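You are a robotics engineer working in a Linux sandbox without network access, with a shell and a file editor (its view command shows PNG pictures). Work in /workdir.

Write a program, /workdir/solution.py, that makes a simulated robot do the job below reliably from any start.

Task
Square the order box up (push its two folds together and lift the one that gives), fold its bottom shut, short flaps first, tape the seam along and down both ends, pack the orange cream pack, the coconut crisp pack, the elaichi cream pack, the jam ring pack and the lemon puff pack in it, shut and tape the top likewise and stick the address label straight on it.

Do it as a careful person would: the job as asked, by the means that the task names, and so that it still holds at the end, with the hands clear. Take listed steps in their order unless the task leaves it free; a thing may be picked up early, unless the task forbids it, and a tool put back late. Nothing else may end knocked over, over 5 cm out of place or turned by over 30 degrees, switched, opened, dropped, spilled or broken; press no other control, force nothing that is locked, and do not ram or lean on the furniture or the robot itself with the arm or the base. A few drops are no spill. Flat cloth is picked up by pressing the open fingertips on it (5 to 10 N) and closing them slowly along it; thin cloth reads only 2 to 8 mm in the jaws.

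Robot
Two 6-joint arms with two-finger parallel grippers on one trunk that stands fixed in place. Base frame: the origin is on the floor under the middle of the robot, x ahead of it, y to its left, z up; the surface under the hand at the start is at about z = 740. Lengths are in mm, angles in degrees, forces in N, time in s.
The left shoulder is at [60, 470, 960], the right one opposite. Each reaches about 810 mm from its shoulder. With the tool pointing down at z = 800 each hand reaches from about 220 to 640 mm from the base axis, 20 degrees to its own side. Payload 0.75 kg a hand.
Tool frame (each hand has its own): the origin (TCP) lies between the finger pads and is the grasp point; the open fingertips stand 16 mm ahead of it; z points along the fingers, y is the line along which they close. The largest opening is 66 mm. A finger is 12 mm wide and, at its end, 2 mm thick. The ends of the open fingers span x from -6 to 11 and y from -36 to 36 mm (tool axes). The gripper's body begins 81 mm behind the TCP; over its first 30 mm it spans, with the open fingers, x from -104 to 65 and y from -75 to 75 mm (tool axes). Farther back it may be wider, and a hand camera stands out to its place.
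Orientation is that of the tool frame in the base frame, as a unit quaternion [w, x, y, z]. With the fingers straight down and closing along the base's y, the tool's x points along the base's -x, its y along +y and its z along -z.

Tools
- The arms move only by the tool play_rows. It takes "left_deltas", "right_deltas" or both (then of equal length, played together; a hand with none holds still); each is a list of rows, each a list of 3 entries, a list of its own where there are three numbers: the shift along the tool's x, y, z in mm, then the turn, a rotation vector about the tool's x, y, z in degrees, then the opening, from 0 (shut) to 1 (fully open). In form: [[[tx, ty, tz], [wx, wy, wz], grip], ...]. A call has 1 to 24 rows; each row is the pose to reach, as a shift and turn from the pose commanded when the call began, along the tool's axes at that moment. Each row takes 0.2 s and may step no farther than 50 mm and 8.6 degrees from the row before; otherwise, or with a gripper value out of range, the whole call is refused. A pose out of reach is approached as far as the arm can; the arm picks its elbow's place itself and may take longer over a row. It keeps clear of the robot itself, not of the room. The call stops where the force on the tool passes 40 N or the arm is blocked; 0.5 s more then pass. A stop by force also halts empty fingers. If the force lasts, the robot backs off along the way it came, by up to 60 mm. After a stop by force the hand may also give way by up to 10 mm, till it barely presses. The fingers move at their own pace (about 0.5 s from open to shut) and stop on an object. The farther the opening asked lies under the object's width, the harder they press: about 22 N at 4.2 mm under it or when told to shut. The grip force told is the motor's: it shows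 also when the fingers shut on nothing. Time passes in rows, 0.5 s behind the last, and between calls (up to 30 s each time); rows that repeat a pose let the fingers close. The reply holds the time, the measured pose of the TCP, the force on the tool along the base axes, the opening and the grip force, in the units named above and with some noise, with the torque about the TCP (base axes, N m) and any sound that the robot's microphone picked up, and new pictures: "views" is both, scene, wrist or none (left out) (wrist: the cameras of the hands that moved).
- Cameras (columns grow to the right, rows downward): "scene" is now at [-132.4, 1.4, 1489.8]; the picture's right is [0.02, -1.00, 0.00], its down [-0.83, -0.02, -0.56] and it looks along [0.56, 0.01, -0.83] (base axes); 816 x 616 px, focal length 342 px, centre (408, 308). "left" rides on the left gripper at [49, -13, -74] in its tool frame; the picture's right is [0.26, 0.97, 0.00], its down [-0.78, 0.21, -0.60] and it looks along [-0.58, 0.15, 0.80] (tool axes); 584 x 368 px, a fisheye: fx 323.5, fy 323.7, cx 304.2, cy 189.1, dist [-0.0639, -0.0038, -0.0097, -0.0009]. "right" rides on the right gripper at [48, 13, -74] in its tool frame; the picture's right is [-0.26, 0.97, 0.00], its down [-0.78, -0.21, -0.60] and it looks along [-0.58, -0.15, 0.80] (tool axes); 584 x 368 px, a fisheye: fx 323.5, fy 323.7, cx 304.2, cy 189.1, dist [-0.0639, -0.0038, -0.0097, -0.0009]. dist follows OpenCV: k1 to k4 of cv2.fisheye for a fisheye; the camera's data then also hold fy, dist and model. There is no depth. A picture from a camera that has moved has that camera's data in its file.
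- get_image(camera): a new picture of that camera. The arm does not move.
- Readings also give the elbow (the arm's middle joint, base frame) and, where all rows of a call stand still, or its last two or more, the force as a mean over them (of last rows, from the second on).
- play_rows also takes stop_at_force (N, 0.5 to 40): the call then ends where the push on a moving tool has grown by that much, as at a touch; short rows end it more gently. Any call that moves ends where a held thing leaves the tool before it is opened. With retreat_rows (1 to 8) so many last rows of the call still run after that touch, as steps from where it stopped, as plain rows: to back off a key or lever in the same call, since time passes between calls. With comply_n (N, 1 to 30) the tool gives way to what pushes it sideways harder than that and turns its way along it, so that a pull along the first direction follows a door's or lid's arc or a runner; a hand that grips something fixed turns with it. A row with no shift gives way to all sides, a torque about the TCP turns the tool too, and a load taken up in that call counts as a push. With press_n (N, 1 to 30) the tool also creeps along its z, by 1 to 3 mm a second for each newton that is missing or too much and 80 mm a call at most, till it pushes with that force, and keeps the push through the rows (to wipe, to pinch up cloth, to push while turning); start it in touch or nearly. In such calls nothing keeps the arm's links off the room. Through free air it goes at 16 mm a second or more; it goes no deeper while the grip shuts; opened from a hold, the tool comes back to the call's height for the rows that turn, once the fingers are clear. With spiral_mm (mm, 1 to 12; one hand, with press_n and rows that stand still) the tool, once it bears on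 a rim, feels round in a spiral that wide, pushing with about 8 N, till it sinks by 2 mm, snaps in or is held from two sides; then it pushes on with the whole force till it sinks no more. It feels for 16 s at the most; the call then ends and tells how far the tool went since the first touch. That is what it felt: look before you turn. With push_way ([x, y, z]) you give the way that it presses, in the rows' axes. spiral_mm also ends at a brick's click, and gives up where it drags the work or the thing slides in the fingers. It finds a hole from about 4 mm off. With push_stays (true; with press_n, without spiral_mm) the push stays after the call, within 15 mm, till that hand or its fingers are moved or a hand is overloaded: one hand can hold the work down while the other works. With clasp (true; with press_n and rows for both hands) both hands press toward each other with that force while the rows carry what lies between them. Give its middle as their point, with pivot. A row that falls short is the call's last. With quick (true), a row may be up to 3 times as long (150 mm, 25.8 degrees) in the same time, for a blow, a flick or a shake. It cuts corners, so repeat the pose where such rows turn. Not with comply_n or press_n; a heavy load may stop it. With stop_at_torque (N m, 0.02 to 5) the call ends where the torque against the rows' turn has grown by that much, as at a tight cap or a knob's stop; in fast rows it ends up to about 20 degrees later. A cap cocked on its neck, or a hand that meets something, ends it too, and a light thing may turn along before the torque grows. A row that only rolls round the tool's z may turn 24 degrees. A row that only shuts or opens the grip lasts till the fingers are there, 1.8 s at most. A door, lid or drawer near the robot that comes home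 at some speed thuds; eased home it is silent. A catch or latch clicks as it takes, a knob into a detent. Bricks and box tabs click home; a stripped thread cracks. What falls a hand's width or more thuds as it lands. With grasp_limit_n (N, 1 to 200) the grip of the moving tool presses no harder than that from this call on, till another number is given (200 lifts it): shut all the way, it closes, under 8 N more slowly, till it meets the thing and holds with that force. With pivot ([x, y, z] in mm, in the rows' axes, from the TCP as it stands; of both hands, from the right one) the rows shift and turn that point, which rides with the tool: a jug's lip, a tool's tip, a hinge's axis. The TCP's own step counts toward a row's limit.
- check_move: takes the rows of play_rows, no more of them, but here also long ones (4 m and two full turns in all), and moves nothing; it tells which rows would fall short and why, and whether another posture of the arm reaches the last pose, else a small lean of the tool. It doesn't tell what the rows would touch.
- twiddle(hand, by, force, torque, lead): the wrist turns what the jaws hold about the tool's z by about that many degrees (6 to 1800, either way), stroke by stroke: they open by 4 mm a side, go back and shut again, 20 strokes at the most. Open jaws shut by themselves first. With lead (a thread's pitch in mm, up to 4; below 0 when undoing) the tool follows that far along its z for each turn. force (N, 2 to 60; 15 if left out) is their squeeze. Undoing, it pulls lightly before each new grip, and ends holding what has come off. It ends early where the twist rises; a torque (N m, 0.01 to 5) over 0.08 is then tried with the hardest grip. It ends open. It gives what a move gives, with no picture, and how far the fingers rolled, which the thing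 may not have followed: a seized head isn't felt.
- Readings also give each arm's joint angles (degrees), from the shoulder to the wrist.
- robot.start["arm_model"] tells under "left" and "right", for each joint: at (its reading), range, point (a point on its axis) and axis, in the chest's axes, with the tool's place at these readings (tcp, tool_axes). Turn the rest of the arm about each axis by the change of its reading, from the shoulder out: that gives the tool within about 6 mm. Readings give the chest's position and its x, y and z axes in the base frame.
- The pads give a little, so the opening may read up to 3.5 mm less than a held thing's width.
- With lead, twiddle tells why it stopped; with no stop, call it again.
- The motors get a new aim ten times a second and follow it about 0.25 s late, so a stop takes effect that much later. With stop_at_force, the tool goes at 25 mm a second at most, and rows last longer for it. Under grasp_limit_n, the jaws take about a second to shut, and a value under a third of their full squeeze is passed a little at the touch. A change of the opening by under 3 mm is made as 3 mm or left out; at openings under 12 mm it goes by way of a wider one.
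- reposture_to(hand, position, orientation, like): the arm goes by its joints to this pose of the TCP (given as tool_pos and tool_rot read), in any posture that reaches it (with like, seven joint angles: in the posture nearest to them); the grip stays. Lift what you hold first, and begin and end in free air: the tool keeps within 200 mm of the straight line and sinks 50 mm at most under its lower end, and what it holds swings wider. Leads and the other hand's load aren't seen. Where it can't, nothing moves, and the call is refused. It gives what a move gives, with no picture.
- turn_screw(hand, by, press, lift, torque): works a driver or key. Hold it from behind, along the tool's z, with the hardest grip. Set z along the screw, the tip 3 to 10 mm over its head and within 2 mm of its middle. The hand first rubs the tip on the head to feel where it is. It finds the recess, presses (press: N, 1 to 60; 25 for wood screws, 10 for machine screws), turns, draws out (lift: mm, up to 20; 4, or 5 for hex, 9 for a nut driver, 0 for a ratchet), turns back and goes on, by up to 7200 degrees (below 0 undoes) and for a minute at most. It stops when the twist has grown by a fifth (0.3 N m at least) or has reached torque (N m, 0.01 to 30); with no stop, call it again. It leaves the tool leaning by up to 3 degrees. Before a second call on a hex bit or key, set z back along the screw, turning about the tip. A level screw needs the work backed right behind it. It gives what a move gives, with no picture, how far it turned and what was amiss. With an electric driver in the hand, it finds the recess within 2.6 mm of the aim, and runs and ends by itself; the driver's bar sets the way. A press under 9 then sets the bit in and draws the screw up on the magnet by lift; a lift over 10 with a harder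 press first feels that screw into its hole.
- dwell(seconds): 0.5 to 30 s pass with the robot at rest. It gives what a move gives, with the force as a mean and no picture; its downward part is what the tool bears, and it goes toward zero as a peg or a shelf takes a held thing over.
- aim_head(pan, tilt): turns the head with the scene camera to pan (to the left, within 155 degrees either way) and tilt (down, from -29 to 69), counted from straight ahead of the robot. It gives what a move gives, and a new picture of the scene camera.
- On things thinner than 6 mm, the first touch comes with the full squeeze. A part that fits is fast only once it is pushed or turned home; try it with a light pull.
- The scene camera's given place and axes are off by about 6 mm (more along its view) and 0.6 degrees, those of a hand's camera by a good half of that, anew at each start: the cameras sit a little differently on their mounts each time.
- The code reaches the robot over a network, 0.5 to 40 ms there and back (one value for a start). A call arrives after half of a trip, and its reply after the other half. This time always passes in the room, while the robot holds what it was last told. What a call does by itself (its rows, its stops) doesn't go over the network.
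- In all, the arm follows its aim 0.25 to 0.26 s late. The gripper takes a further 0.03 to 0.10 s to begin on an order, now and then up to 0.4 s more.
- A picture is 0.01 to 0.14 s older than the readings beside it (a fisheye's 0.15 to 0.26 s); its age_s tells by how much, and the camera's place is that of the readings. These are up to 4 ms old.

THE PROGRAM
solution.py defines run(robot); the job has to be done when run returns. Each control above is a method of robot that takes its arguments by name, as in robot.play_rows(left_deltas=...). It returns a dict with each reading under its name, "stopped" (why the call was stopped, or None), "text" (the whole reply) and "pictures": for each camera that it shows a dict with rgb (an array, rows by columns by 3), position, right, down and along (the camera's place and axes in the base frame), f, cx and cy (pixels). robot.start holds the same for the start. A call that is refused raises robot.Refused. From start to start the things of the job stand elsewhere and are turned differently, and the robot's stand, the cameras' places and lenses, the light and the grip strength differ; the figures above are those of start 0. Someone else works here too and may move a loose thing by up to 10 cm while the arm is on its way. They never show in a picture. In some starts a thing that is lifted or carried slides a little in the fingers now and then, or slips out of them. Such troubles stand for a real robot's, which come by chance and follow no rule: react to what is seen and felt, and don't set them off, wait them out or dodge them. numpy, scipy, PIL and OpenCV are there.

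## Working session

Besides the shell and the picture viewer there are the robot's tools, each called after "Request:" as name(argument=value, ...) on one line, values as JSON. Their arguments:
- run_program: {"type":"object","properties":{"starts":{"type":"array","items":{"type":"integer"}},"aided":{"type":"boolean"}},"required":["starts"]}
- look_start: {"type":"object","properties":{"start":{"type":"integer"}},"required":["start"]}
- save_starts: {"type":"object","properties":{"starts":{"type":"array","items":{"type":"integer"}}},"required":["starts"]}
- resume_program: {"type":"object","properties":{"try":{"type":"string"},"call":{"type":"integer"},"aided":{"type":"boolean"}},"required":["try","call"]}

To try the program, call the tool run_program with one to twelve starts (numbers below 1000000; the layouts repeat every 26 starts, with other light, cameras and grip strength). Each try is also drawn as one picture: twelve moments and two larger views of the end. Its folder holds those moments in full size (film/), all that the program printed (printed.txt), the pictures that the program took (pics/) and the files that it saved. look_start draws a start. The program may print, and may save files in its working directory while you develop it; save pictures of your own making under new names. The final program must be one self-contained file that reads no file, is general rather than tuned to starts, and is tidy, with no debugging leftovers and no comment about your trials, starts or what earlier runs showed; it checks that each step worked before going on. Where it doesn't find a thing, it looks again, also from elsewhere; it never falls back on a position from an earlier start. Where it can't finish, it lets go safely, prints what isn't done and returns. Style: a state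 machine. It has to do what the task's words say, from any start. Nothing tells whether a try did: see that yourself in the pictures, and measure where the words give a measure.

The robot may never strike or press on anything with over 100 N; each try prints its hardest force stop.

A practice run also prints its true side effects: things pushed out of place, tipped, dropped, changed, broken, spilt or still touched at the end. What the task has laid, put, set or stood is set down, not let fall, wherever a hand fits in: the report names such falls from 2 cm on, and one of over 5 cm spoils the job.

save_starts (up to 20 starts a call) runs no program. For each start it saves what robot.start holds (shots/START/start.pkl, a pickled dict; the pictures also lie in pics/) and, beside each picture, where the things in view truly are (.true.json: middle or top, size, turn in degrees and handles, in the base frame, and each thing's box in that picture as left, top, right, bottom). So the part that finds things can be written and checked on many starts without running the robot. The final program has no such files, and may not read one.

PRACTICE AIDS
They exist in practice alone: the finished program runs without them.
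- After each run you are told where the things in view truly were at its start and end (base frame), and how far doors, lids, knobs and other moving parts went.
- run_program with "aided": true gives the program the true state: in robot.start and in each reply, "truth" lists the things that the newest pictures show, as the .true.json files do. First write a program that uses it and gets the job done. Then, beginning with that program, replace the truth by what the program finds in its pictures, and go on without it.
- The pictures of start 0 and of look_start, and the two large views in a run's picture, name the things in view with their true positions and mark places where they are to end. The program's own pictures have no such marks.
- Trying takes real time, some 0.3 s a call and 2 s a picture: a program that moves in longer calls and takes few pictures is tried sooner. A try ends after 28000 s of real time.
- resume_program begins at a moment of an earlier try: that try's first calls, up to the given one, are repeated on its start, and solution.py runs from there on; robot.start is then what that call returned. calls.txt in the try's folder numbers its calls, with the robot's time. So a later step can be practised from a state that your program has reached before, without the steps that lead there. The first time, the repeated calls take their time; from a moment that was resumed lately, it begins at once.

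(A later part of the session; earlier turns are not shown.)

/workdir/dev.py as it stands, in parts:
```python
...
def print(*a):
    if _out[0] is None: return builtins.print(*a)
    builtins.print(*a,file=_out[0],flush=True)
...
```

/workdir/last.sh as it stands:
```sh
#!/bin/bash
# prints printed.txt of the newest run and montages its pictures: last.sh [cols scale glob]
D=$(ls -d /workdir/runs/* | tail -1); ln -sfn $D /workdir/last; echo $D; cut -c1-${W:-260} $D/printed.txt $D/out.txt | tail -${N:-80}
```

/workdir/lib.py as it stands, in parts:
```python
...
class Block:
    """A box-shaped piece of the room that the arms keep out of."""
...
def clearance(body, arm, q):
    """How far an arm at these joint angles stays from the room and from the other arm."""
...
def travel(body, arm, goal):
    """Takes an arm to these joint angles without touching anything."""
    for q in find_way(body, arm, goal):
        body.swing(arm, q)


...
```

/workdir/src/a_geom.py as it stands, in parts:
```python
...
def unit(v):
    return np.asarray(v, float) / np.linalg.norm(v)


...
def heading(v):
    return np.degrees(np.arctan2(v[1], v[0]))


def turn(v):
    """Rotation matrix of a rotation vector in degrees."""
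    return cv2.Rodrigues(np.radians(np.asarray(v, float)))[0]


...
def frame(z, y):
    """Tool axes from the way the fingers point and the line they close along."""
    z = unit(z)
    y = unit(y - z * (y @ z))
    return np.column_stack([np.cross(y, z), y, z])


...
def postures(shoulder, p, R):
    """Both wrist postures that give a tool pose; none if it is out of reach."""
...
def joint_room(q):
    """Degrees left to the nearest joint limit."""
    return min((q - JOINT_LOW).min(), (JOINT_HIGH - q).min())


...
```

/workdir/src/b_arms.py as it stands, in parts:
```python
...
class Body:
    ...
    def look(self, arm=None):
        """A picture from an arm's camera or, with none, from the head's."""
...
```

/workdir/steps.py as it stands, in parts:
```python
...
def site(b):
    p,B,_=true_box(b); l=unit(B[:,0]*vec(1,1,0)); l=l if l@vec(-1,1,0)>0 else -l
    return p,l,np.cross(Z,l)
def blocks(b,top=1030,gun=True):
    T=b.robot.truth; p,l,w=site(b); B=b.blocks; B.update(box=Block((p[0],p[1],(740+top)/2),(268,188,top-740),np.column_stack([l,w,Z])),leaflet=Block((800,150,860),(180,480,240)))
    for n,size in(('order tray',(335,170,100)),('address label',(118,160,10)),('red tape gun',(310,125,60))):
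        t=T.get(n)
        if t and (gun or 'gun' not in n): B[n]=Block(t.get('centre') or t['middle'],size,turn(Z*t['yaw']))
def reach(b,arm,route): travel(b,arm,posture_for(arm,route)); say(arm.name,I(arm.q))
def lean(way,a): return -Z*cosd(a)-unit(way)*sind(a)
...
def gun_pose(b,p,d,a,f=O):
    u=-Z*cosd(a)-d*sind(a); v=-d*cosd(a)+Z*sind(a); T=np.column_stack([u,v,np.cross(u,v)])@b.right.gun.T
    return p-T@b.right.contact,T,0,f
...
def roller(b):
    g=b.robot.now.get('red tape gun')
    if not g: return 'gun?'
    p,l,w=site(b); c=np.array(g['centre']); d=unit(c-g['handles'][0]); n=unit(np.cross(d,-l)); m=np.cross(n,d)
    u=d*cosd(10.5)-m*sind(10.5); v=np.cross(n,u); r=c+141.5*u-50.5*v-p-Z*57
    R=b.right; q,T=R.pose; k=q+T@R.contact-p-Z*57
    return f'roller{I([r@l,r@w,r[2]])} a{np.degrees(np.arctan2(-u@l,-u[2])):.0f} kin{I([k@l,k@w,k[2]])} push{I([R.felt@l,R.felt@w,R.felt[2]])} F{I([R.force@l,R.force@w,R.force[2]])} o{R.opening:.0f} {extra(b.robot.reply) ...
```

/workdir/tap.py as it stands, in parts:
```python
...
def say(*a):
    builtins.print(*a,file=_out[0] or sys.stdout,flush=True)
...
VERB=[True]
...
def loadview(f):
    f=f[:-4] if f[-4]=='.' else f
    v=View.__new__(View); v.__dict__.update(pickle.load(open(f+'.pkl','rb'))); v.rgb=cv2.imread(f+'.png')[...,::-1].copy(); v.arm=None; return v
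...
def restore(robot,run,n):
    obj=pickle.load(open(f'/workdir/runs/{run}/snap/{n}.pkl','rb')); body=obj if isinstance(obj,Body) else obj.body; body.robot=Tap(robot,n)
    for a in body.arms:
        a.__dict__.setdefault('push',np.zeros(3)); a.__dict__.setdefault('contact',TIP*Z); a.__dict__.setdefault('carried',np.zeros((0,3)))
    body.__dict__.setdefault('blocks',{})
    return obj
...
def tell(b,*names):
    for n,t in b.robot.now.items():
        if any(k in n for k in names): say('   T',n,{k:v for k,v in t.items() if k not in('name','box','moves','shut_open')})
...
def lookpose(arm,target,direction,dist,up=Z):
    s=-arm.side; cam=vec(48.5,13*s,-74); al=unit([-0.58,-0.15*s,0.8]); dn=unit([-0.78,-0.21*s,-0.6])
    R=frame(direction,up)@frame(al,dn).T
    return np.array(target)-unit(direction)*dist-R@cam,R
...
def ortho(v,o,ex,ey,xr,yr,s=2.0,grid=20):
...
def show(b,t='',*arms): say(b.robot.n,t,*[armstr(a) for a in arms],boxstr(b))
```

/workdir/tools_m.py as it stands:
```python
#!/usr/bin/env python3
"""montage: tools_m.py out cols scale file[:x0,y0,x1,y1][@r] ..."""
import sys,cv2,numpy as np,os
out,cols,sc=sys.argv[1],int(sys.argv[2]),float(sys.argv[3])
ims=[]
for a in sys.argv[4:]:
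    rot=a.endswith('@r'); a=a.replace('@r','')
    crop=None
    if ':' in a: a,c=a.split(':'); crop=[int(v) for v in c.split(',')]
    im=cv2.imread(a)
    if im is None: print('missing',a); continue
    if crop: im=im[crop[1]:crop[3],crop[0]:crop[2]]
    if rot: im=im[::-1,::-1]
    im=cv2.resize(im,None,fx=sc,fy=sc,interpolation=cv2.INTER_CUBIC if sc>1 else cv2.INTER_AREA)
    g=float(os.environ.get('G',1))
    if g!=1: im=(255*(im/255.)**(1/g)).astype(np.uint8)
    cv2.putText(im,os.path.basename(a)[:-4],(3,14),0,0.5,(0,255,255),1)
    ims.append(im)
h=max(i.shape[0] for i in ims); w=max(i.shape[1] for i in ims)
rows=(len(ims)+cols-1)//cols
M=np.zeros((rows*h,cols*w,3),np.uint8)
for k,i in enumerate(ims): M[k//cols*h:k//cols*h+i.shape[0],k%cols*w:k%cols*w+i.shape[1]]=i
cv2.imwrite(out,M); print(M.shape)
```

```bash
cd /workdir && ./last.sh | grep -v '^$' | cut -c1-200; ls last/p
```

```text
/workdir/runs/047_start1
179 roller(-165 1 -59) a-1 kin(-164 1 -58) push(0 -1 1) F(-4 -5 -3) o22 
180 roller(-146 2 -60) a-1 kin(-146 2 -59) push(0 0 2) F(-3 -5 -3) o22 
181 roller(-146 4 -61) a-0 kin(-144 2 -59) push(2 -1 2) F(-5 -5 -3) o22 
182 roller(-144 1 -63) a1 kin(-135 0 -59) push(4 0 2) F(-5 -4 -4) o22 
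183 roller(-145 -3 -35) a2 kin(-132 -2 -31) push(3 0 1) F(-3 -1 -6) o22 
184 roller(-146 -6 -9) a2 kin(-131 -3 -5) push(3 0 1) F(-3 0 -7) o22 
185 roller(-135 -10 9) a1 kin(-122 -5 13) push(2 0 -1) F(-1 -1 -5) o22 
186 roller(-131 -6 15) a1 kin(-118 -3 20) push(0 -1 -1) F(-1 -2 -3) o22 
187 roller(-111 -5 10) a1 kin(-99 -2 15) push(0 0 1) F(-3 -4 -1) o22 
188 roller(-102 -4 11) a2 kin(-90 -1 14) push(1 -1 -6) F(-3 -4 5) o22 {'heard': 'rip'}
189 roller(-72 3 10) a2 kin(-62 1 13) push(1 -3 -9) F(-3 -4 5) o22 {'heard': 'rip'}
190 roller(-43 5 10) a2 kin(-32 2 13) push(1 -4 -10) F(-3 -4 6) o22 {'heard': 'rip'}
192  box(400 -66 883) l144/-0 w/-0 h/-90 e4 bbf=90 fbf=90 ftf=2 lbf=90 lw=92 rw=92
   T red tape gun {'centre': [470.0, -121.0, 1093.0], 'size': [307.0, 125.0, 58.0], 'yaw': -52.0, 'tilt': 89, 'foot_top_z': [938.0, 1249.0], 'handles': [[454.0, -108.0, 1186.0]]}
193 left up box(400 -66 883) l144/-0 w/-0 h/-90 e4 bbf=90 fbf=90 ftf=2 lbf=90 lw=92 rw=92
194 left up box(400 -66 883) l144/-0 w/-0 h/-90 e4 bbf=90 fbf=90 ftf=2 lbf=90 lw=92 rw=92
no posture [496.3  -6.2 993.4]
178_scene.png
192_scene.pkl
192_scene.png
196_scene.pkl
196_scene.png
```

```bash
cd /workdir && ./tools_m.py tmp/m.png 1 5 last/p/196_scene.png:370,140,560,290
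```

```text
(750, 950, 3)
```

View /workdir/tmp/m.png

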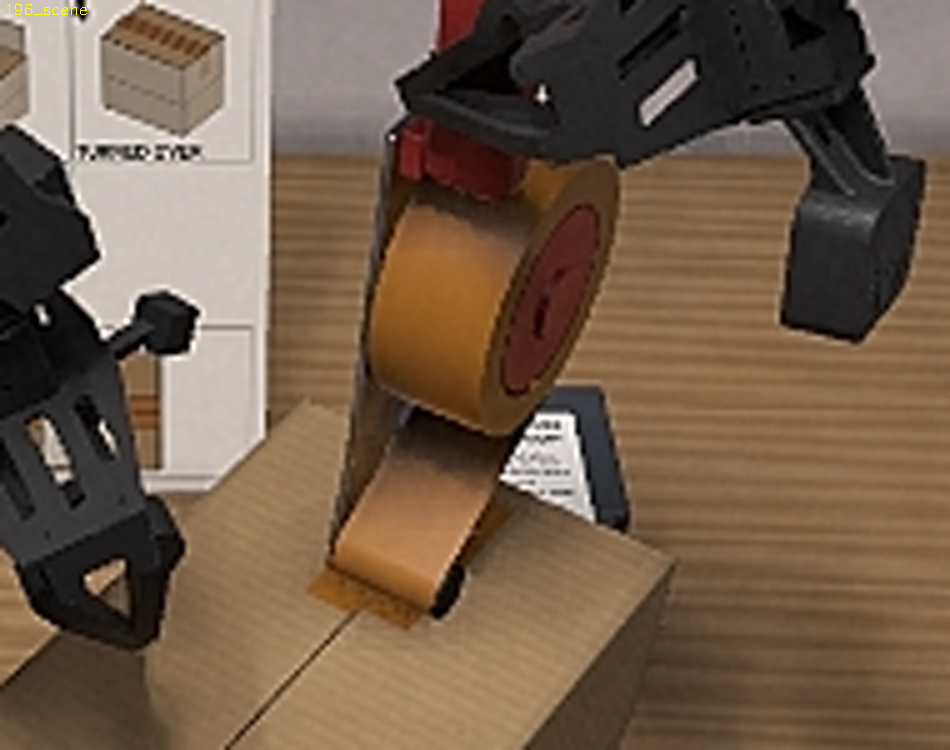

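```bash
cd /workdir && cat >> steps.py <<'E'
def put_gun(b):
    R=b.right; p,T=b.gun_home; T=T@turn(Y*-3)
    reach(b,R,[(p+Z*150,T),(p,T)]); b.go(R,(p+Z*20,T),step=15); b.go(R,(p+Z*2,T),step=5); R.load=(0,O); R.carried=np.zeros((0,3)); R.contact=TIP*Z
    b.go(R,(p,T,.7),wait=3); b.go(R,(p+Z*90,T)); b.blocks['red tape gun']=Block(p+Z*10+unit(T[:,2]*vec(1,1,0))*55,(310,125,60),turn(Z*heading(T[:,2])))
def peek(b,arm,target,way,dist=200):
    opts=[]
    for up in(Z,-Z,X,-X,Y,-Y):
        if abs(up@unit(way))>.9: continue
        opts+=[q for q in postures(arm.shoulder,*lookpose(arm,target,way,dist,up)) if joint_room(q)>6 and clearance(b,arm,q)>25]
    if not opts: say('no view'); return
    travel(b,arm,min(opts,key=lambda q:np.abs(q-arm.q).sum())); return b.look(arm)
E
cat > solution.py <<'E'
import sys; sys.path.insert(0,'/workdir')
from steps import *
@guard
def run(robot):
    b=restore(robot,'047_start1',196); L,R=b.arms; VERB[0]=False
    p,l,w=site(b); top=p+Z*57
    def at(e,z,a=0,fe=0,fz=0): return gun_pose(b,top+l*e+Z*z,l,a,l*fe-Z*fz)
    for k in(at(-40,12),at(-40,30),at(-40,70)):
        st=b.go(R,k,step=8,wait=1); say(b.robot.n,roller(b)); show(b)
    b.look(); b.go(R,at(-100,60)); say(b.robot.n,roller(b)); b.go(R,at(-190,40)); say(b.robot.n,roller(b)); b.look(); show(b)
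    b.blocks.pop('gun',0); put_gun(b); peek(b,R,p-l*134+Z*20,l-Z*.6-w*.7,200); show(b); tell(b,'tape')
E
python dry.py 047_start1 196; tail -2 tmp/dry/out.txt | cut -c1-150
```

```text
dry ok, 26 s,  {'hands': (109, [64, 9]), 'table': (3, [64, 11, 97]), 'stand': (81, [64, 11, 96]), 'pitch': (22, [64, 11, 96]), 'room': (10, [64, 11, 104])}
215  box(400 -66 883) l144/-0 w/-0 h/-90 e4 bbf=90 fbf=90 ftf=2 lbf=90 lw=92 rw=92
   T red tape gun {'centre': [470.0, -121.0, 1093.0], 'size': [307.0, 125.0, 58.0], 'yaw': -51.0, 'tilt': 90, 'foot_top_z': [938.0, 1249.0], 'handles'
```

Request:
resume_program(try="047_start1", call=196, aided=true)

```text
start 1: the program ran to its end; ended at 385 s after 19 calls; force stops 0; side effects: none; picture: runs/048_start1/film.png
truly, at the start (base frame, mm): order box middle [421.0, 104.0, 742.0], turned -84.0 degrees; orange cream pack middle [313.0, 355.0, 766.0], turned -84.0 degrees; order box inside top [374.0, 99.0, 833.0], turned -84.0 degrees; coconut crisp pack middle [376.0, 367.0, 766.0], turned -87.0 degrees; elaichi cream pack middle [440.0, 367.0, 766.0], turned -83.0 degrees; jam ring pack middle [503.0, 379.0, 766.0], turned -86.0 degrees; lemon puff pack middle [568.0, 379.0, 766.0], turned -84.0 degrees; address label middle [637.0, -190.0, 815.0], turned -90.0 degrees; order box back bottom flap middle [340.0, -85.0, 752.0], turned to 0.0 degrees (shut 90.0, open 0.0); order box back wall middle [438.0, -75.0, 752.0], turned to 178.0 degrees (shut 90.0, open 0.0); order box front bottom flap middle [322.0, 94.0, 742.0], turned to 0.0 degrees (shut 90.0, open 0.0); order box left bottom flap middle [322.0, 135.0, 749.0], turned to 0.0 degrees (shut 90.0, open 0.0); order box left wall middle [417.0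, 144.0, 749.0], turned to 2.0 degrees (shut 90.0, open 0.0); order tray middle [440.0, 370.0, 746.0], turned -85.0 degrees; order box back top flap middle [537.0, -65.0, 752.0], turned to 0.0 degrees (shut 90.0, open 0.0); order box front top flap middle [519.0, 114.0, 742.0], turned to 0.0 degrees (shut 90.0, open 0.0)
truly, at the end (base frame, mm): order box middle [348.0, -141.0, 884.0], turned -36.0 degrees; orange cream pack middle [313.0, 355.0, 766.0], turned -84.0 degrees; order box inside top [402.0, -67.0, 931.0], turned -36.0 degrees; coconut crisp pack middle [376.0, 367.0, 766.0], turned -87.0 degrees; elaichi cream pack middle [440.0, 367.0, 766.0], turned -83.0 degrees; jam ring pack middle [503.0, 379.0, 766.0], turned -86.0 degrees; lemon puff pack middle [568.0, 379.0, 766.0], turned -84.0 degrees; address label middle [637.0, -190.0, 815.0], turned -90.0 degrees; order box left bottom flap middle [331.0, -13.0, 933.0], turned to 90.0 degrees (shut 90.0, open 0.0); order box right wall middle [506.0, -144.0, 884.0], turned to 91.7 degrees (shut 90.0, open 0.0); order box back bottom flap middle [425.0, -27.0, 937.0], turned to 90.3 degrees (shut 90.0, open 0.0); order box right bottom flap middle [468.0, -118.0, 933.0], turned to 90.0 degrees (shut 90.0, open 0.0); order box left wall middle [294.0, 13.0, 884.0], turned to 91.7 degrees (shut 90.0, open 0.0); order box front bottom flap middle [375.0, -104.0, 937.0], turned to 90.2 degrees (shut 90.0, open 0.0); order box back wall middle [452.0, 10.0, 884.0], turned to 88.3 degrees (shut 90.0, open 0.0); order box right top flap middle [506.0, -144.0, 789.0], turned to 0.0 degrees (shut 90.0, open 0.0)
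truly, parts that move: order box back bottom flap turns from 90 (shut) to 0 (open) degrees: 0 at the start, 0 to 90.3 on the way, 90.3 at the end; order box back wall turns from 90 (shut) to 0 (open) degrees: 178 at the start, 88.3 to 178 on the way, 88.3 at the end; order box front bottom flap turns from 90 (shut) to 0 (open) degrees: 0 at the start, 0 to 90.3 on the way, 90.2 at the end; order box left bottom flap turns from 90 (shut) to 0 (open) degrees: 0 at the start, 0 to 90 on the way, 90 at the end; order box left wall turns from 90 (shut) to 0 (open) degrees: 2 at the start, 2 to 91.7 on the way, 91.7 at the end; order box back top flap turns from 90 (shut) to 0 (open) degrees: 0 at the start, 0 to 0 on the way, 0 at the end; order box front top flap turns from 90 (shut) to 0 (open) degrees: 0 at the start, 0 to 1.8 on the way, 1.6 at the end; order box left top flap turns from 90 (shut) to 0 (open) degrees: -0 at the start, -0 to -0 on the way, -0 at the end
```

```bash
cd /workdir && ./last.sh | grep -v '^$' | cut -c1-200; ls last/p; S=($(ls last/p/*scene.png)); ./tools_m.py tmp/m.png 3 2.6 ${S[1]}:370,130,560,290 ${S[2]}:370,130,560,290 $(ls last/p/*right.png | tail -1):170,60,430,260
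```

```text
/workdir/runs/048_start1
197 roller(-45 3 10) a2 kin(-35 0 13) push(0 0 -1) F(-1 -3 -1) o22 
197  box(400 -66 883) l144/0 w/-0 h/-90 e3 bbf=90 fbf=90 lbf=90 lw=92 rbf=90 rw=92
198 roller(-47 2 31) a2 kin(-38 1 34) push(-1 -2 -2) F(2 4 -6) o22 
198  box(400 -66 883) l144/0 w/-0 h/-90 e3 bbf=90 fbf=90 lbf=90 lw=92 rbf=90 rw=92
199 roller(-48 3 67) a2 kin(-39 1 69) push(0 0 0) F(2 5 -7) o22 
199  box(400 -66 883) l144/0 w/-0 h/-90 e3 bbf=90 fbf=90 lbf=90 lw=92 rbf=90 rw=92
202 roller(-112 3 55) a2 kin(-101 1 59) push(0 0 0) F(2 4 -7) o22 
203 roller(-197 0 37) a1 kin(-190 -1 40) push(0 0 -1) F(3 5 -6) o22 {'heard': 'snap'}
205  box(400 -66 883) l144/0 w/-0 h/-90 e3 bbf=90 fbf=90 lbf=90 lw=92 rbf=90 rw=92
right (36 -9 139 -43 34 77)
215  box(400 -66 883) l144/-0 w/-0 h/-90 e3 bbf=90 fbf=90 lbf=90 lw=92 rbf=90 rw=92
196_scene.png
201_scene.pkl
201_scene.png
205_scene.pkl
205_scene.png
215_right.pkl
215_right.png
(520, 2028, 3)
```

View /workdir/tmp/m.png

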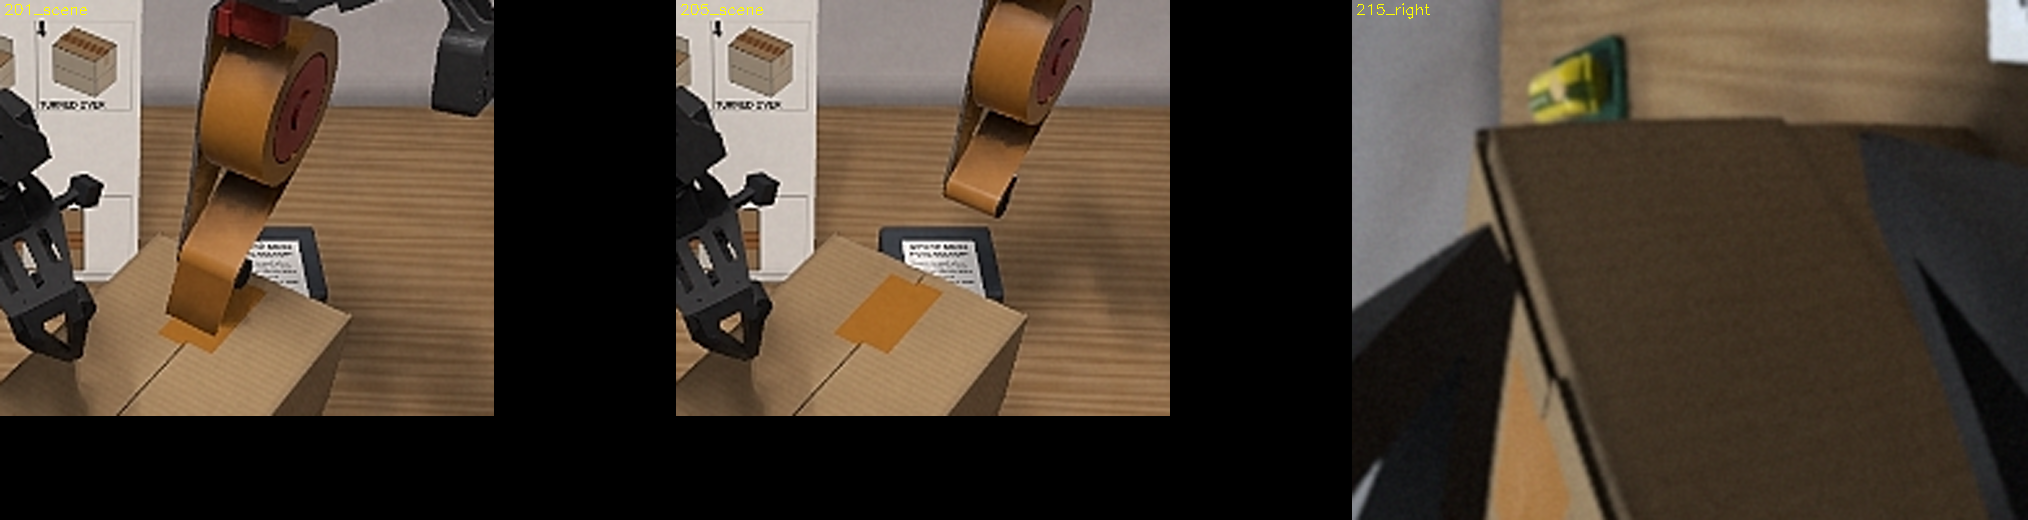

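```bash
cd /workdir && cat > tmp/t.py <<'E'
import sys; sys.path.insert(0,'/workdir')
from steps import *
v=loadview('/workdir/runs/048_start1/p/205_scene'); l=turn(Z*144)[:,0]; w=np.cross(Z,l)
im=ortho(v,vec(400,-66,941),l,w,(-160,20),(-60,60),1,0).astype(int); m=(im[...,0]-im[...,2]>95)
print(np.where(m[50:70].mean(0)>.5)[0][[0,-1]]-160,[np.where(m[:,i])[0][[0,-1]]-60 for i in(60,80,100,120)])
E
python tmp/t.py
cat > solution.py <<'E'
import sys; sys.path.insert(0,'/workdir')
from steps import *
@guard
def run(robot):
    b=restore(robot,'046_start1',178); L,R=b.arms; VERB[0]=False
    p,l,w=site(b); top=p+Z*57
    def at(e,z,a=0,fe=0,fz=0): return gun_pose(b,top+l*e+Z*z,l,a,l*fe-Z*fz)
    def go(*K):
        for k in K: st=b.go(R,at(*k),step=8,wait=1); say(b.robot.n,k,roller(b),st or '')
    b.go(L,(*L.goal,None,-Z*22))
    go((-160,-55,-12),(-146,-55,-12,3),(-146,-45,-12,5),(-146,-55,-12,5),(-146,-45,-12,7),(-146,-55,-12,7),(-146,-45,-12,9),(-146,-55,-12,9),(-146,-45,-12,11),(-146,-25,-12,11),(-146,-5,-12,11)); show(b)
    go((-143,6,-6,9,2),(-138,12,0,6,4),(-125,12,5,3,7),(-100,12,5,2,8),(-60,12,5,2,8)); b.look()
    go((-60,12,-10,0,6),(-60,12,-25,0,6),(-60,13,-40,0,5),(-60,15,-52,0,5),(-60,18,-60,0,5)); b.look()
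E
python dry.py 046_start1 178
```

```text
[-108  -21] [array([-22,  25]), array([-22,  25]), array([-23,  25]), array([-22,  25])]
dry ok, 34 s,  {'hands': (127, [64, 12, 9]), 'table': (173, [64, 10]), 'stand': (113, [64, 10]), 'pitch': (37, [64, 12, 9]), 'room': (5, [64, 10])}
```

Request:
resume_program(try="046_start1", call=178, aided=true)

```text
start 1: the program ran to its end; ended at 374 s after 26 calls; force stops 0; side effects: order box back bottom is still touched; order box front bottom is still touched; order gun is still touched; picture: runs/049_start1/film.png
truly, at the start (base frame, mm): order box middle [421.0, 104.0, 742.0], turned -84.0 degrees; orange cream pack middle [313.0, 355.0, 766.0], turned -84.0 degrees; order box inside top [374.0, 99.0, 833.0], turned -84.0 degrees; coconut crisp pack middle [376.0, 367.0, 766.0], turned -87.0 degrees; elaichi cream pack middle [440.0, 367.0, 766.0], turned -83.0 degrees; jam ring pack middle [503.0, 379.0, 766.0], turned -86.0 degrees; lemon puff pack middle [568.0, 379.0, 766.0], turned -84.0 degrees; address label middle [637.0, -190.0, 815.0], turned -90.0 degrees; order box back bottom flap middle [340.0, -85.0, 752.0], turned to 0.0 degrees (shut 90.0, open 0.0); order box back wall middle [438.0, -75.0, 752.0], turned to 178.0 degrees (shut 90.0, open 0.0); order box front bottom flap middle [322.0, 94.0, 742.0], turned to 0.0 degrees (shut 90.0, open 0.0); order box left bottom flap middle [322.0, 135.0, 749.0], turned to 0.0 degrees (shut 90.0, open 0.0); order box left wall middle [417.0, 144.0, 749.0], turned to 2.0 degrees (shut 90.0, open 0.0); order tray middle [440.0, 370.0, 746.0], turned -85.0 degrees; order box back top flap middle [537.0, -65.0, 752.0], turned to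 0.0 degrees (shut 90.0, open 0.0); order box front top flap middle [519.0, 114.0, 742.0], turned to 0.0 degrees (shut 90.0, open 0.0)
truly, at the end (base frame, mm): order box middle [341.0, -144.0, 884.0], turned -38.0 degrees; orange cream pack middle [313.0, 355.0, 766.0], turned -84.0 degrees; order box inside top [397.0, -71.0, 931.0], turned -38.0 degrees; coconut crisp pack middle [376.0, 367.0, 766.0], turned -87.0 degrees; elaichi cream pack middle [440.0, 367.0, 766.0], turned -83.0 degrees; jam ring pack middle [503.0, 379.0, 766.0], turned -86.0 degrees; lemon puff pack middle [568.0, 379.0, 766.0], turned -84.0 degrees; address label middle [637.0, -190.0, 815.0], turned -90.0 degrees; order box left bottom flap middle [327.0, -15.0, 933.0], turned to 90.0 degrees (shut 90.0, open 0.0); order box left wall middle [290.0, 11.0, 884.0], turned to 91.9 degrees (shut 90.0, open 0.0); red tape gun middle [608.0, -234.0, 957.0], turned 141.0 degrees; order box back bottom flap middle [420.0, -31.0, 937.0], turned to 90.3 degrees (shut 90.0, open 0.0); order box front bottom flap middle [369.0, -108.0, 937.0], turned to 90.3 degrees (shut 90.0, open 0.0); order box left top flap middle [290.0, 11.0, 789.0], turned to -0.0 degrees (shut 90.0, open 0.0); order box right bottom flap middle [462.0, -123.0, 933.0], turned to 90.1 degrees (shut 90.0, open 0.0); order box right wall middle [499.0, -149.0, 884.0], turned to 91.9 degrees (shut 90.0, open 0.0)
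truly, parts that move: order box back bottom flap turns from 90 (shut) to 0 (open) degrees: 0 at the start, 0 to 90.3 on the way, 90.3 at the end; order box back wall turns from 90 (shut) to 0 (open) degrees: 178 at the start, 178 to 178 on the way, 178 at the end; order box front bottom flap turns from 90 (shut) to 0 (open) degrees: 0 at the start, 0 to 90.3 on the way, 90.3 at the end; order box left bottom flap turns from 90 (shut) to 0 (open) degrees: 0 at the start, 0 to 90 on the way, 90 at the end; order box left wall turns from 90 (shut) to 0 (open) degrees: 2 at the start, 2 to 91.9 on the way, 91.9 at the end; order box back top flap turns from 90 (shut) to 0 (open) degrees: 0 at the start, 0 to 0 on the way, 0 at the end; order box front top flap turns from 90 (shut) to 0 (open) degrees: 0 at the start, 0 to 3.3 on the way, 3.2 at the end; order box left top flap turns from 90 (shut) to 0 (open) degrees: -0 at the start, -0 to -0 on the way, -0 at the end
```

```bash
cd /workdir && ./last.sh | grep -v '^$' | cut -c1-200; S=($(ls last/p/*scene.png)); ./tools_m.py tmp/m.png 2 3 ${S[1]}:370,100,600,290 ${S[2]}:370,100,600,290
```

```text
/workdir/runs/049_start1
180 (-160, -55, -12) roller(-162 -1 -56) a-12 kin(-161 -1 -55) push(0 0 0) F(3 4 -6) o22  
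181 (-146, -55, -12, 3) roller(-145 0 -58) a-12 kin(-142 -1 -56) push(3 1 1) F(-7 -4 -4) o22  
182 (-146, -45, -12, 5) roller(-146 -3 -51) a-10 kin(-135 -2 -46) push(3 0 2) F(-3 -2 -5) o22  
183 (-146, -55, -12, 5) roller(-144 -8 -59) a-9 kin(-131 -4 -52) push(3 1 1) F(-4 -1 -2) o22  
184 (-146, -45, -12, 7) roller(-144 -9 -52) a-9 kin(-127 -3 -44) push(4 0 2) F(-3 -1 -6) o22 {'heard': 'rip'} 
185 (-146, -55, -12, 7) roller(-145 -12 -62) a-8 kin(-125 -4 -51) push(4 1 1) F(-5 -1 -2) o22  
186 (-146, -45, -12, 9) roller(-144 -12 -51) a-7 kin(-122 -4 -41) push(5 -1 1) F(-6 -1 -5) o22  
187 (-146, -55, -12, 9) roller(-146 -11 -63) a-6 kin(-120 -6 -51) push(5 1 1) F(-7 0 -3) o23  
188 (-146, -45, -12, 11) roller(-144 -11 -56) a-7 kin(-118 -5 -44) push(7 2 3) F(-6 -1 -7) o23  
189 (-146, -25, -12, 11) roller(-146 -12 -36) a-6 kin(-116 -6 -23) push(7 2 2) F(-6 -1 -7) o23 {'heard': 'rip'} 
190 (-146, -5, -12, 11) roller(-145 -12 -14) a-6 kin(-116 -6 -1) push(7 1 2) F(-5 1 -7) o23 {'heard': 'rip'} 
190  box(400 -66 883) l144/-0 w/-0 h/-90 e3 bbf=90 fbf=90 ftf=2 lbf=90 lw=92 rbf=90
191 (-143, 6, -6, 9, 2) roller(-145 -8 -11) a-0 kin(-115 -3 -1) push(5 1 3) F(-8 -5 -2) o23  
192 (-138, 12, 0, 6, 4) roller(-145 -4 -7) a5 kin(-115 0 1) push(3 -1 1) F(-6 -5 -2) o23  
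193 (-125, 12, 5, 3, 7) roller(-145 -3 -11) a11 kin(-120 6 -6) push(2 0 2) F(-4 -6 -2) o22  
194 (-100, 12, 5, 2, 8) roller(-145 -1 -11) a14 kin(-120 11 -8) push(5 2 3) F(-7 -5 -3) o22  
195 (-60, 12, 5, 2, 8) roller(-145 -1 -8) a20 kin(-108 11 -7) push(9 2 3) F(-10 -5 -2) o24  
198 (-60, 12, -10, 0, 6) roller(-145 -8 -16) a7 kin(-102 3 -6) push(5 3 2) F(-3 4 -6) o24  
199 (-60, 12, -25, 0, 6) roller(-146 -5 -33) a-6 kin(-105 3 -13) push(5 4 2) F(-1 3 -5) o24 {'heard': 'rip'} 
200 (-60, 13, -40, 0, 5) roller(-146 -5 -48) a-19 kin(-110 4 -19) push(7 4 4) F(-3 3 -4) o24 {'heard': 'rip'} 
201 (-60, 15, -52, 0, 5) roller(-145 -5 -60) a-30 kin(-114 2 -24) push(8 5 4) F(-4 2 -4) o25  
202 (-60, 18, -60, 0, 5) roller(-146 -4 -68) a-36 kin(-116 1 -26) push(10 5 5) F(-4 3 -4) o25  
(570, 1380, 3)
```

```bash
cd /workdir && cat > solution.py <<'E'
import sys; sys.path.insert(0,'/workdir')
from steps import *
@guard
def run(robot):
    b=restore(robot,'047_start1',192); L,R=b.arms; VERB[0]=False
    p,l,w=site(b); top=p+Z*57
    def at(e,z,a=0,fe=0,fz=0): return gun_pose(b,top+l*e+Z*z,l,a,l*fe-Z*fz)
    def go(*K):
        for k in K: st=b.go(R,at(*k),step=8,wait=1); say(b.robot.n,k,roller(b),st or '')
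    go((-40,12,-15,0,5),(-40,12,-30,0,4),(-40,12,-42,0,3),(-40,12,-50,0,3),(-40,14,-57,0,3),(-40,16,-63,0,3)); b.look()
    go((-40,40,-45),(-40,70,-10)); b.look()
    q,T=L.goal; b.go(L,(q,T,None,O),(q+Z*20,T),step=10); T=frame(lean(l*.3-w,18),l+w*.3); q=top-w*66-l*10-T@vec(-4,0,17); L.contact=vec(-4,0,17)
    b.go(R,at(-140,70,-10)); b.go(L,(q+Z*30,T,.5)); b.go(L,(q,T),(q,T,None,-Z*18),step=10); show(b,'hold',L)
    K=[(-40,50,35),(-40,12,35),(-40,12,35,0,3),(-10,12,35,0,3),(20,12,38,0,5),(50,12,42,0,7),(90,12,48,0,7),(124,12,55,0,7),(128,16,57),(165,16,62),(160,-8,68),(146,-8,68,-3),(146,-8,68,-6),(146,-28,68,-6),(146,-55,68,-6),(146,-55,50,-4),(147,-55,40,-3),(148,-55,32,-3)]
    reach(b,R,[at(*k) for k in K]); go(*K[1:-3]); b.look(); go(*K[-3:]); go((190,-50,50),(190,40,50),(150,70,50)); b.look(); show(b)
E
python dry.py 047_start1 192; grep -E '^(left|right)' tmp/dry/out.txt
```

```text
DRY FAILED Trouble('the left arm cannot reach [431. -16. 986.]') [64, 13]
```

```bash
cd /workdir && sed -i 's/T=frame(lean(l\*.3-w,18),l+w\*.3); q=top-w\*66-l\*10-/T=frame(lean(l*.5-w,18),l+w*.5); q=top-w*74+l*40-/; s/(q+Z\*30,T,.5)/(q+Z*25,T,.1)/' solution.py; python dry.py 047_start1 192; grep -E '^(left|right)' tmp/dry/out.txt
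```

```text
dry ok, 70 s,  {'hands': (68, [64, 15, 9]), 'table': (175, [64, 13]), 'stand': (102, [64, 15, 9]), 'pitch': (15, [64, 15, 14]), 'room': (5, [64, 12])}
right (65 4 84 136 -43 12)
```

Request:
resume_program(try="047_start1", call=192, aided=true)

```text
start 1: the program ran to its end; ended at 386 s after 18 calls; force stops 0; side effects: order box back bottom is still touched; order gun is still touched; picture: runs/050_start1/film.png
truly, at the start (base frame, mm): order box middle [421.0, 104.0, 742.0], turned -84.0 degrees; orange cream pack middle [313.0, 355.0, 766.0], turned -84.0 degrees; order box inside top [374.0, 99.0, 833.0], turned -84.0 degrees; coconut crisp pack middle [376.0, 367.0, 766.0], turned -87.0 degrees; elaichi cream pack middle [440.0, 367.0, 766.0], turned -83.0 degrees; jam ring pack middle [503.0, 379.0, 766.0], turned -86.0 degrees; lemon puff pack middle [568.0, 379.0, 766.0], turned -84.0 degrees; address label middle [637.0, -190.0, 815.0], turned -90.0 degrees; order box back bottom flap middle [340.0, -85.0, 752.0], turned to 0.0 degrees (shut 90.0, open 0.0); order box back wall middle [438.0, -75.0, 752.0], turned to 178.0 degrees (shut 90.0, open 0.0); order box front bottom flap middle [322.0, 94.0, 742.0], turned to 0.0 degrees (shut 90.0, open 0.0); order box left bottom flap middle [322.0, 135.0, 749.0], turned to 0.0 degrees (shut 90.0, open 0.0); order box left wall middle [417.0, 144.0, 749.0], turned to 2.0 degrees (shut 90.0, open 0.0); order tray middle [440.0, 370.0, 746.0], turned -85.0 degrees; order box back top flap middle [537.0, -65.0, 752.0], turned to 0.0 degrees (shut 90.0, open 0.0); order box front top flap middle [519.0, 114.0, 742.0], turned to 0.0 degrees (shut 90.0, open 0.0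)
truly, at the end (base frame, mm): order box middle [347.0, -142.0, 884.0], turned -36.0 degrees; orange cream pack middle [313.0, 355.0, 766.0], turned -84.0 degrees; order box inside top [401.0, -68.0, 931.0], turned -36.0 degrees; coconut crisp pack middle [376.0, 367.0, 766.0], turned -87.0 degrees; elaichi cream pack middle [440.0, 367.0, 766.0], turned -83.0 degrees; jam ring pack middle [503.0, 379.0, 766.0], turned -86.0 degrees; lemon puff pack middle [568.0, 379.0, 766.0], turned -84.0 degrees; address label middle [637.0, -190.0, 815.0], turned -90.0 degrees; order box back bottom flap middle [424.0, -28.0, 937.0], turned to 90.3 degrees (shut 90.0, open 0.0); red tape gun middle [491.0, -522.0, 1279.0], turned -19.0 degrees; order box left bottom flap middle [331.0, -14.0, 933.0], turned to 90.0 degrees (shut 90.0, open 0.0); order box front bottom flap middle [374.0, -105.0, 937.0], turned to 90.2 degrees (shut 90.0, open 0.0); order box left wall middle [293.0, 12.0, 884.0], turned to 91.7 degrees (shut 90.0, open 0.0); order box left top flap middle [293.0, 12.0, 789.0], turned to -0.0 degrees (shut 90.0, open 0.0); order box front top flap middle [348.0, -141.0, 785.0], turned to 2.0 degrees (shut 90.0, open 0.0); order box right top flap middle [505.0, -145.0, 789.0], turned to 0.0 degrees (shut 90.0, open 0.0)
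truly, parts that move: order box back bottom flap turns from 90 (shut) to 0 (open) degrees: 0 at the start, 0 to 90.3 on the way, 90.3 at the end; order box back wall turns from 90 (shut) to 0 (open) degrees: 178 at the start, 178 to 178 on the way, 178 at the end; order box front bottom flap turns from 90 (shut) to 0 (open) degrees: 0 at the start, 0 to 90.3 on the way, 90.2 at the end; order box left bottom flap turns from 90 (shut) to 0 (open) degrees: 0 at the start, 0 to 90.1 on the way, 90 at the end; order box left wall turns from 90 (shut) to 0 (open) degrees: 2 at the start, 2 to 91.7 on the way, 91.7 at the end; order box back top flap turns from 90 (shut) to 0 (open) degrees: 0 at the start, 0 to 0 on the way, 0 at the end; order box front top flap turns from 90 (shut) to 0 (open) degrees: 0 at the start, 0 to 2.1 on the way, 2 at the end; order box left top flap turns from 90 (shut) to 0 (open) degrees: -0 at the start, -0 to -0 on the way, -0 at the end
```

```bash
cd /workdir && ./last.sh | grep -v '^$' | cut -c1-200; S=($(ls last/p/*scene.png)); ./tools_m.py tmp/m.png 4 1.7 ${S[1]}:300,120,600,380 ${S[2]}:300,120,600,380 ${S[3]}:300,120,600,380 ${S[4]}:300,120,600,380
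```

```text
/workdir/runs/050_start1
193 (-40, 12, -15, 0, 5) roller(-37 2 11) a-16 kin(-40 0 10) push(0 1 -4) F(1 3 0) o22  
194 (-40, 12, -30, 0, 4) roller(-41 2 11) a-31 kin(-43 -1 10) push(1 2 -3) F(2 2 0) o22  
195 (-40, 12, -42, 0, 3) roller(-44 1 11) a-43 kin(-45 -1 10) push(1 2 -2) F(2 3 -1) o22  
196 (-40, 12, -50, 0, 3) roller(-50 4 20) a-51 kin(-50 -4 19) push(3 4 -4) F(0 2 4) o22  
197 (-40, 14, -57, 0, 3) roller(-57 7 29) a-59 kin(-58 -4 25) push(5 4 -5) F(-1 1 6) o22  
198 (-40, 16, -63, 0, 3) roller(-64 9 35) a-66 kin(-65 -4 29) push(6 3 -6) F(-3 3 5) o22  
201 (-40, 40, -45) roller(-41 7 40) a-46 kin(-45 1 34) push(0 0 2) F(1 0 -6) o22  
202 (-40, 70, -10) roller(-37 5 74) a-12 kin(-43 -2 71) push(1 3 0) F(0 -1 -6) o22  
208 hold L(413 21 953) lag(1 2 -4) push(0 0 -15) F(0 0 19) o7 box(399 -66 883) l144/0 w/-0 h/-90 e3 bbf=90 fbf=90 lbf=90 lw=92 rbf=90 rw=92
REFUSED reposture_to it found no way there; nothing moved
FAILED Trouble('reposture_to was refused: it found no way there; nothing moved') [64, 15, 14, 596, 46, 308, 281]
missing 
missing 
(442, 2040, 3)[ WARN:0@0.042] global loadsave.cpp:275 findDecoder imread_(''): can't open/read file: check file path/integrity
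[ WARN:0@0.042] global loadsave.cpp:275 findDecoder imread_(''): can't open/read file: check file path/integrity
```

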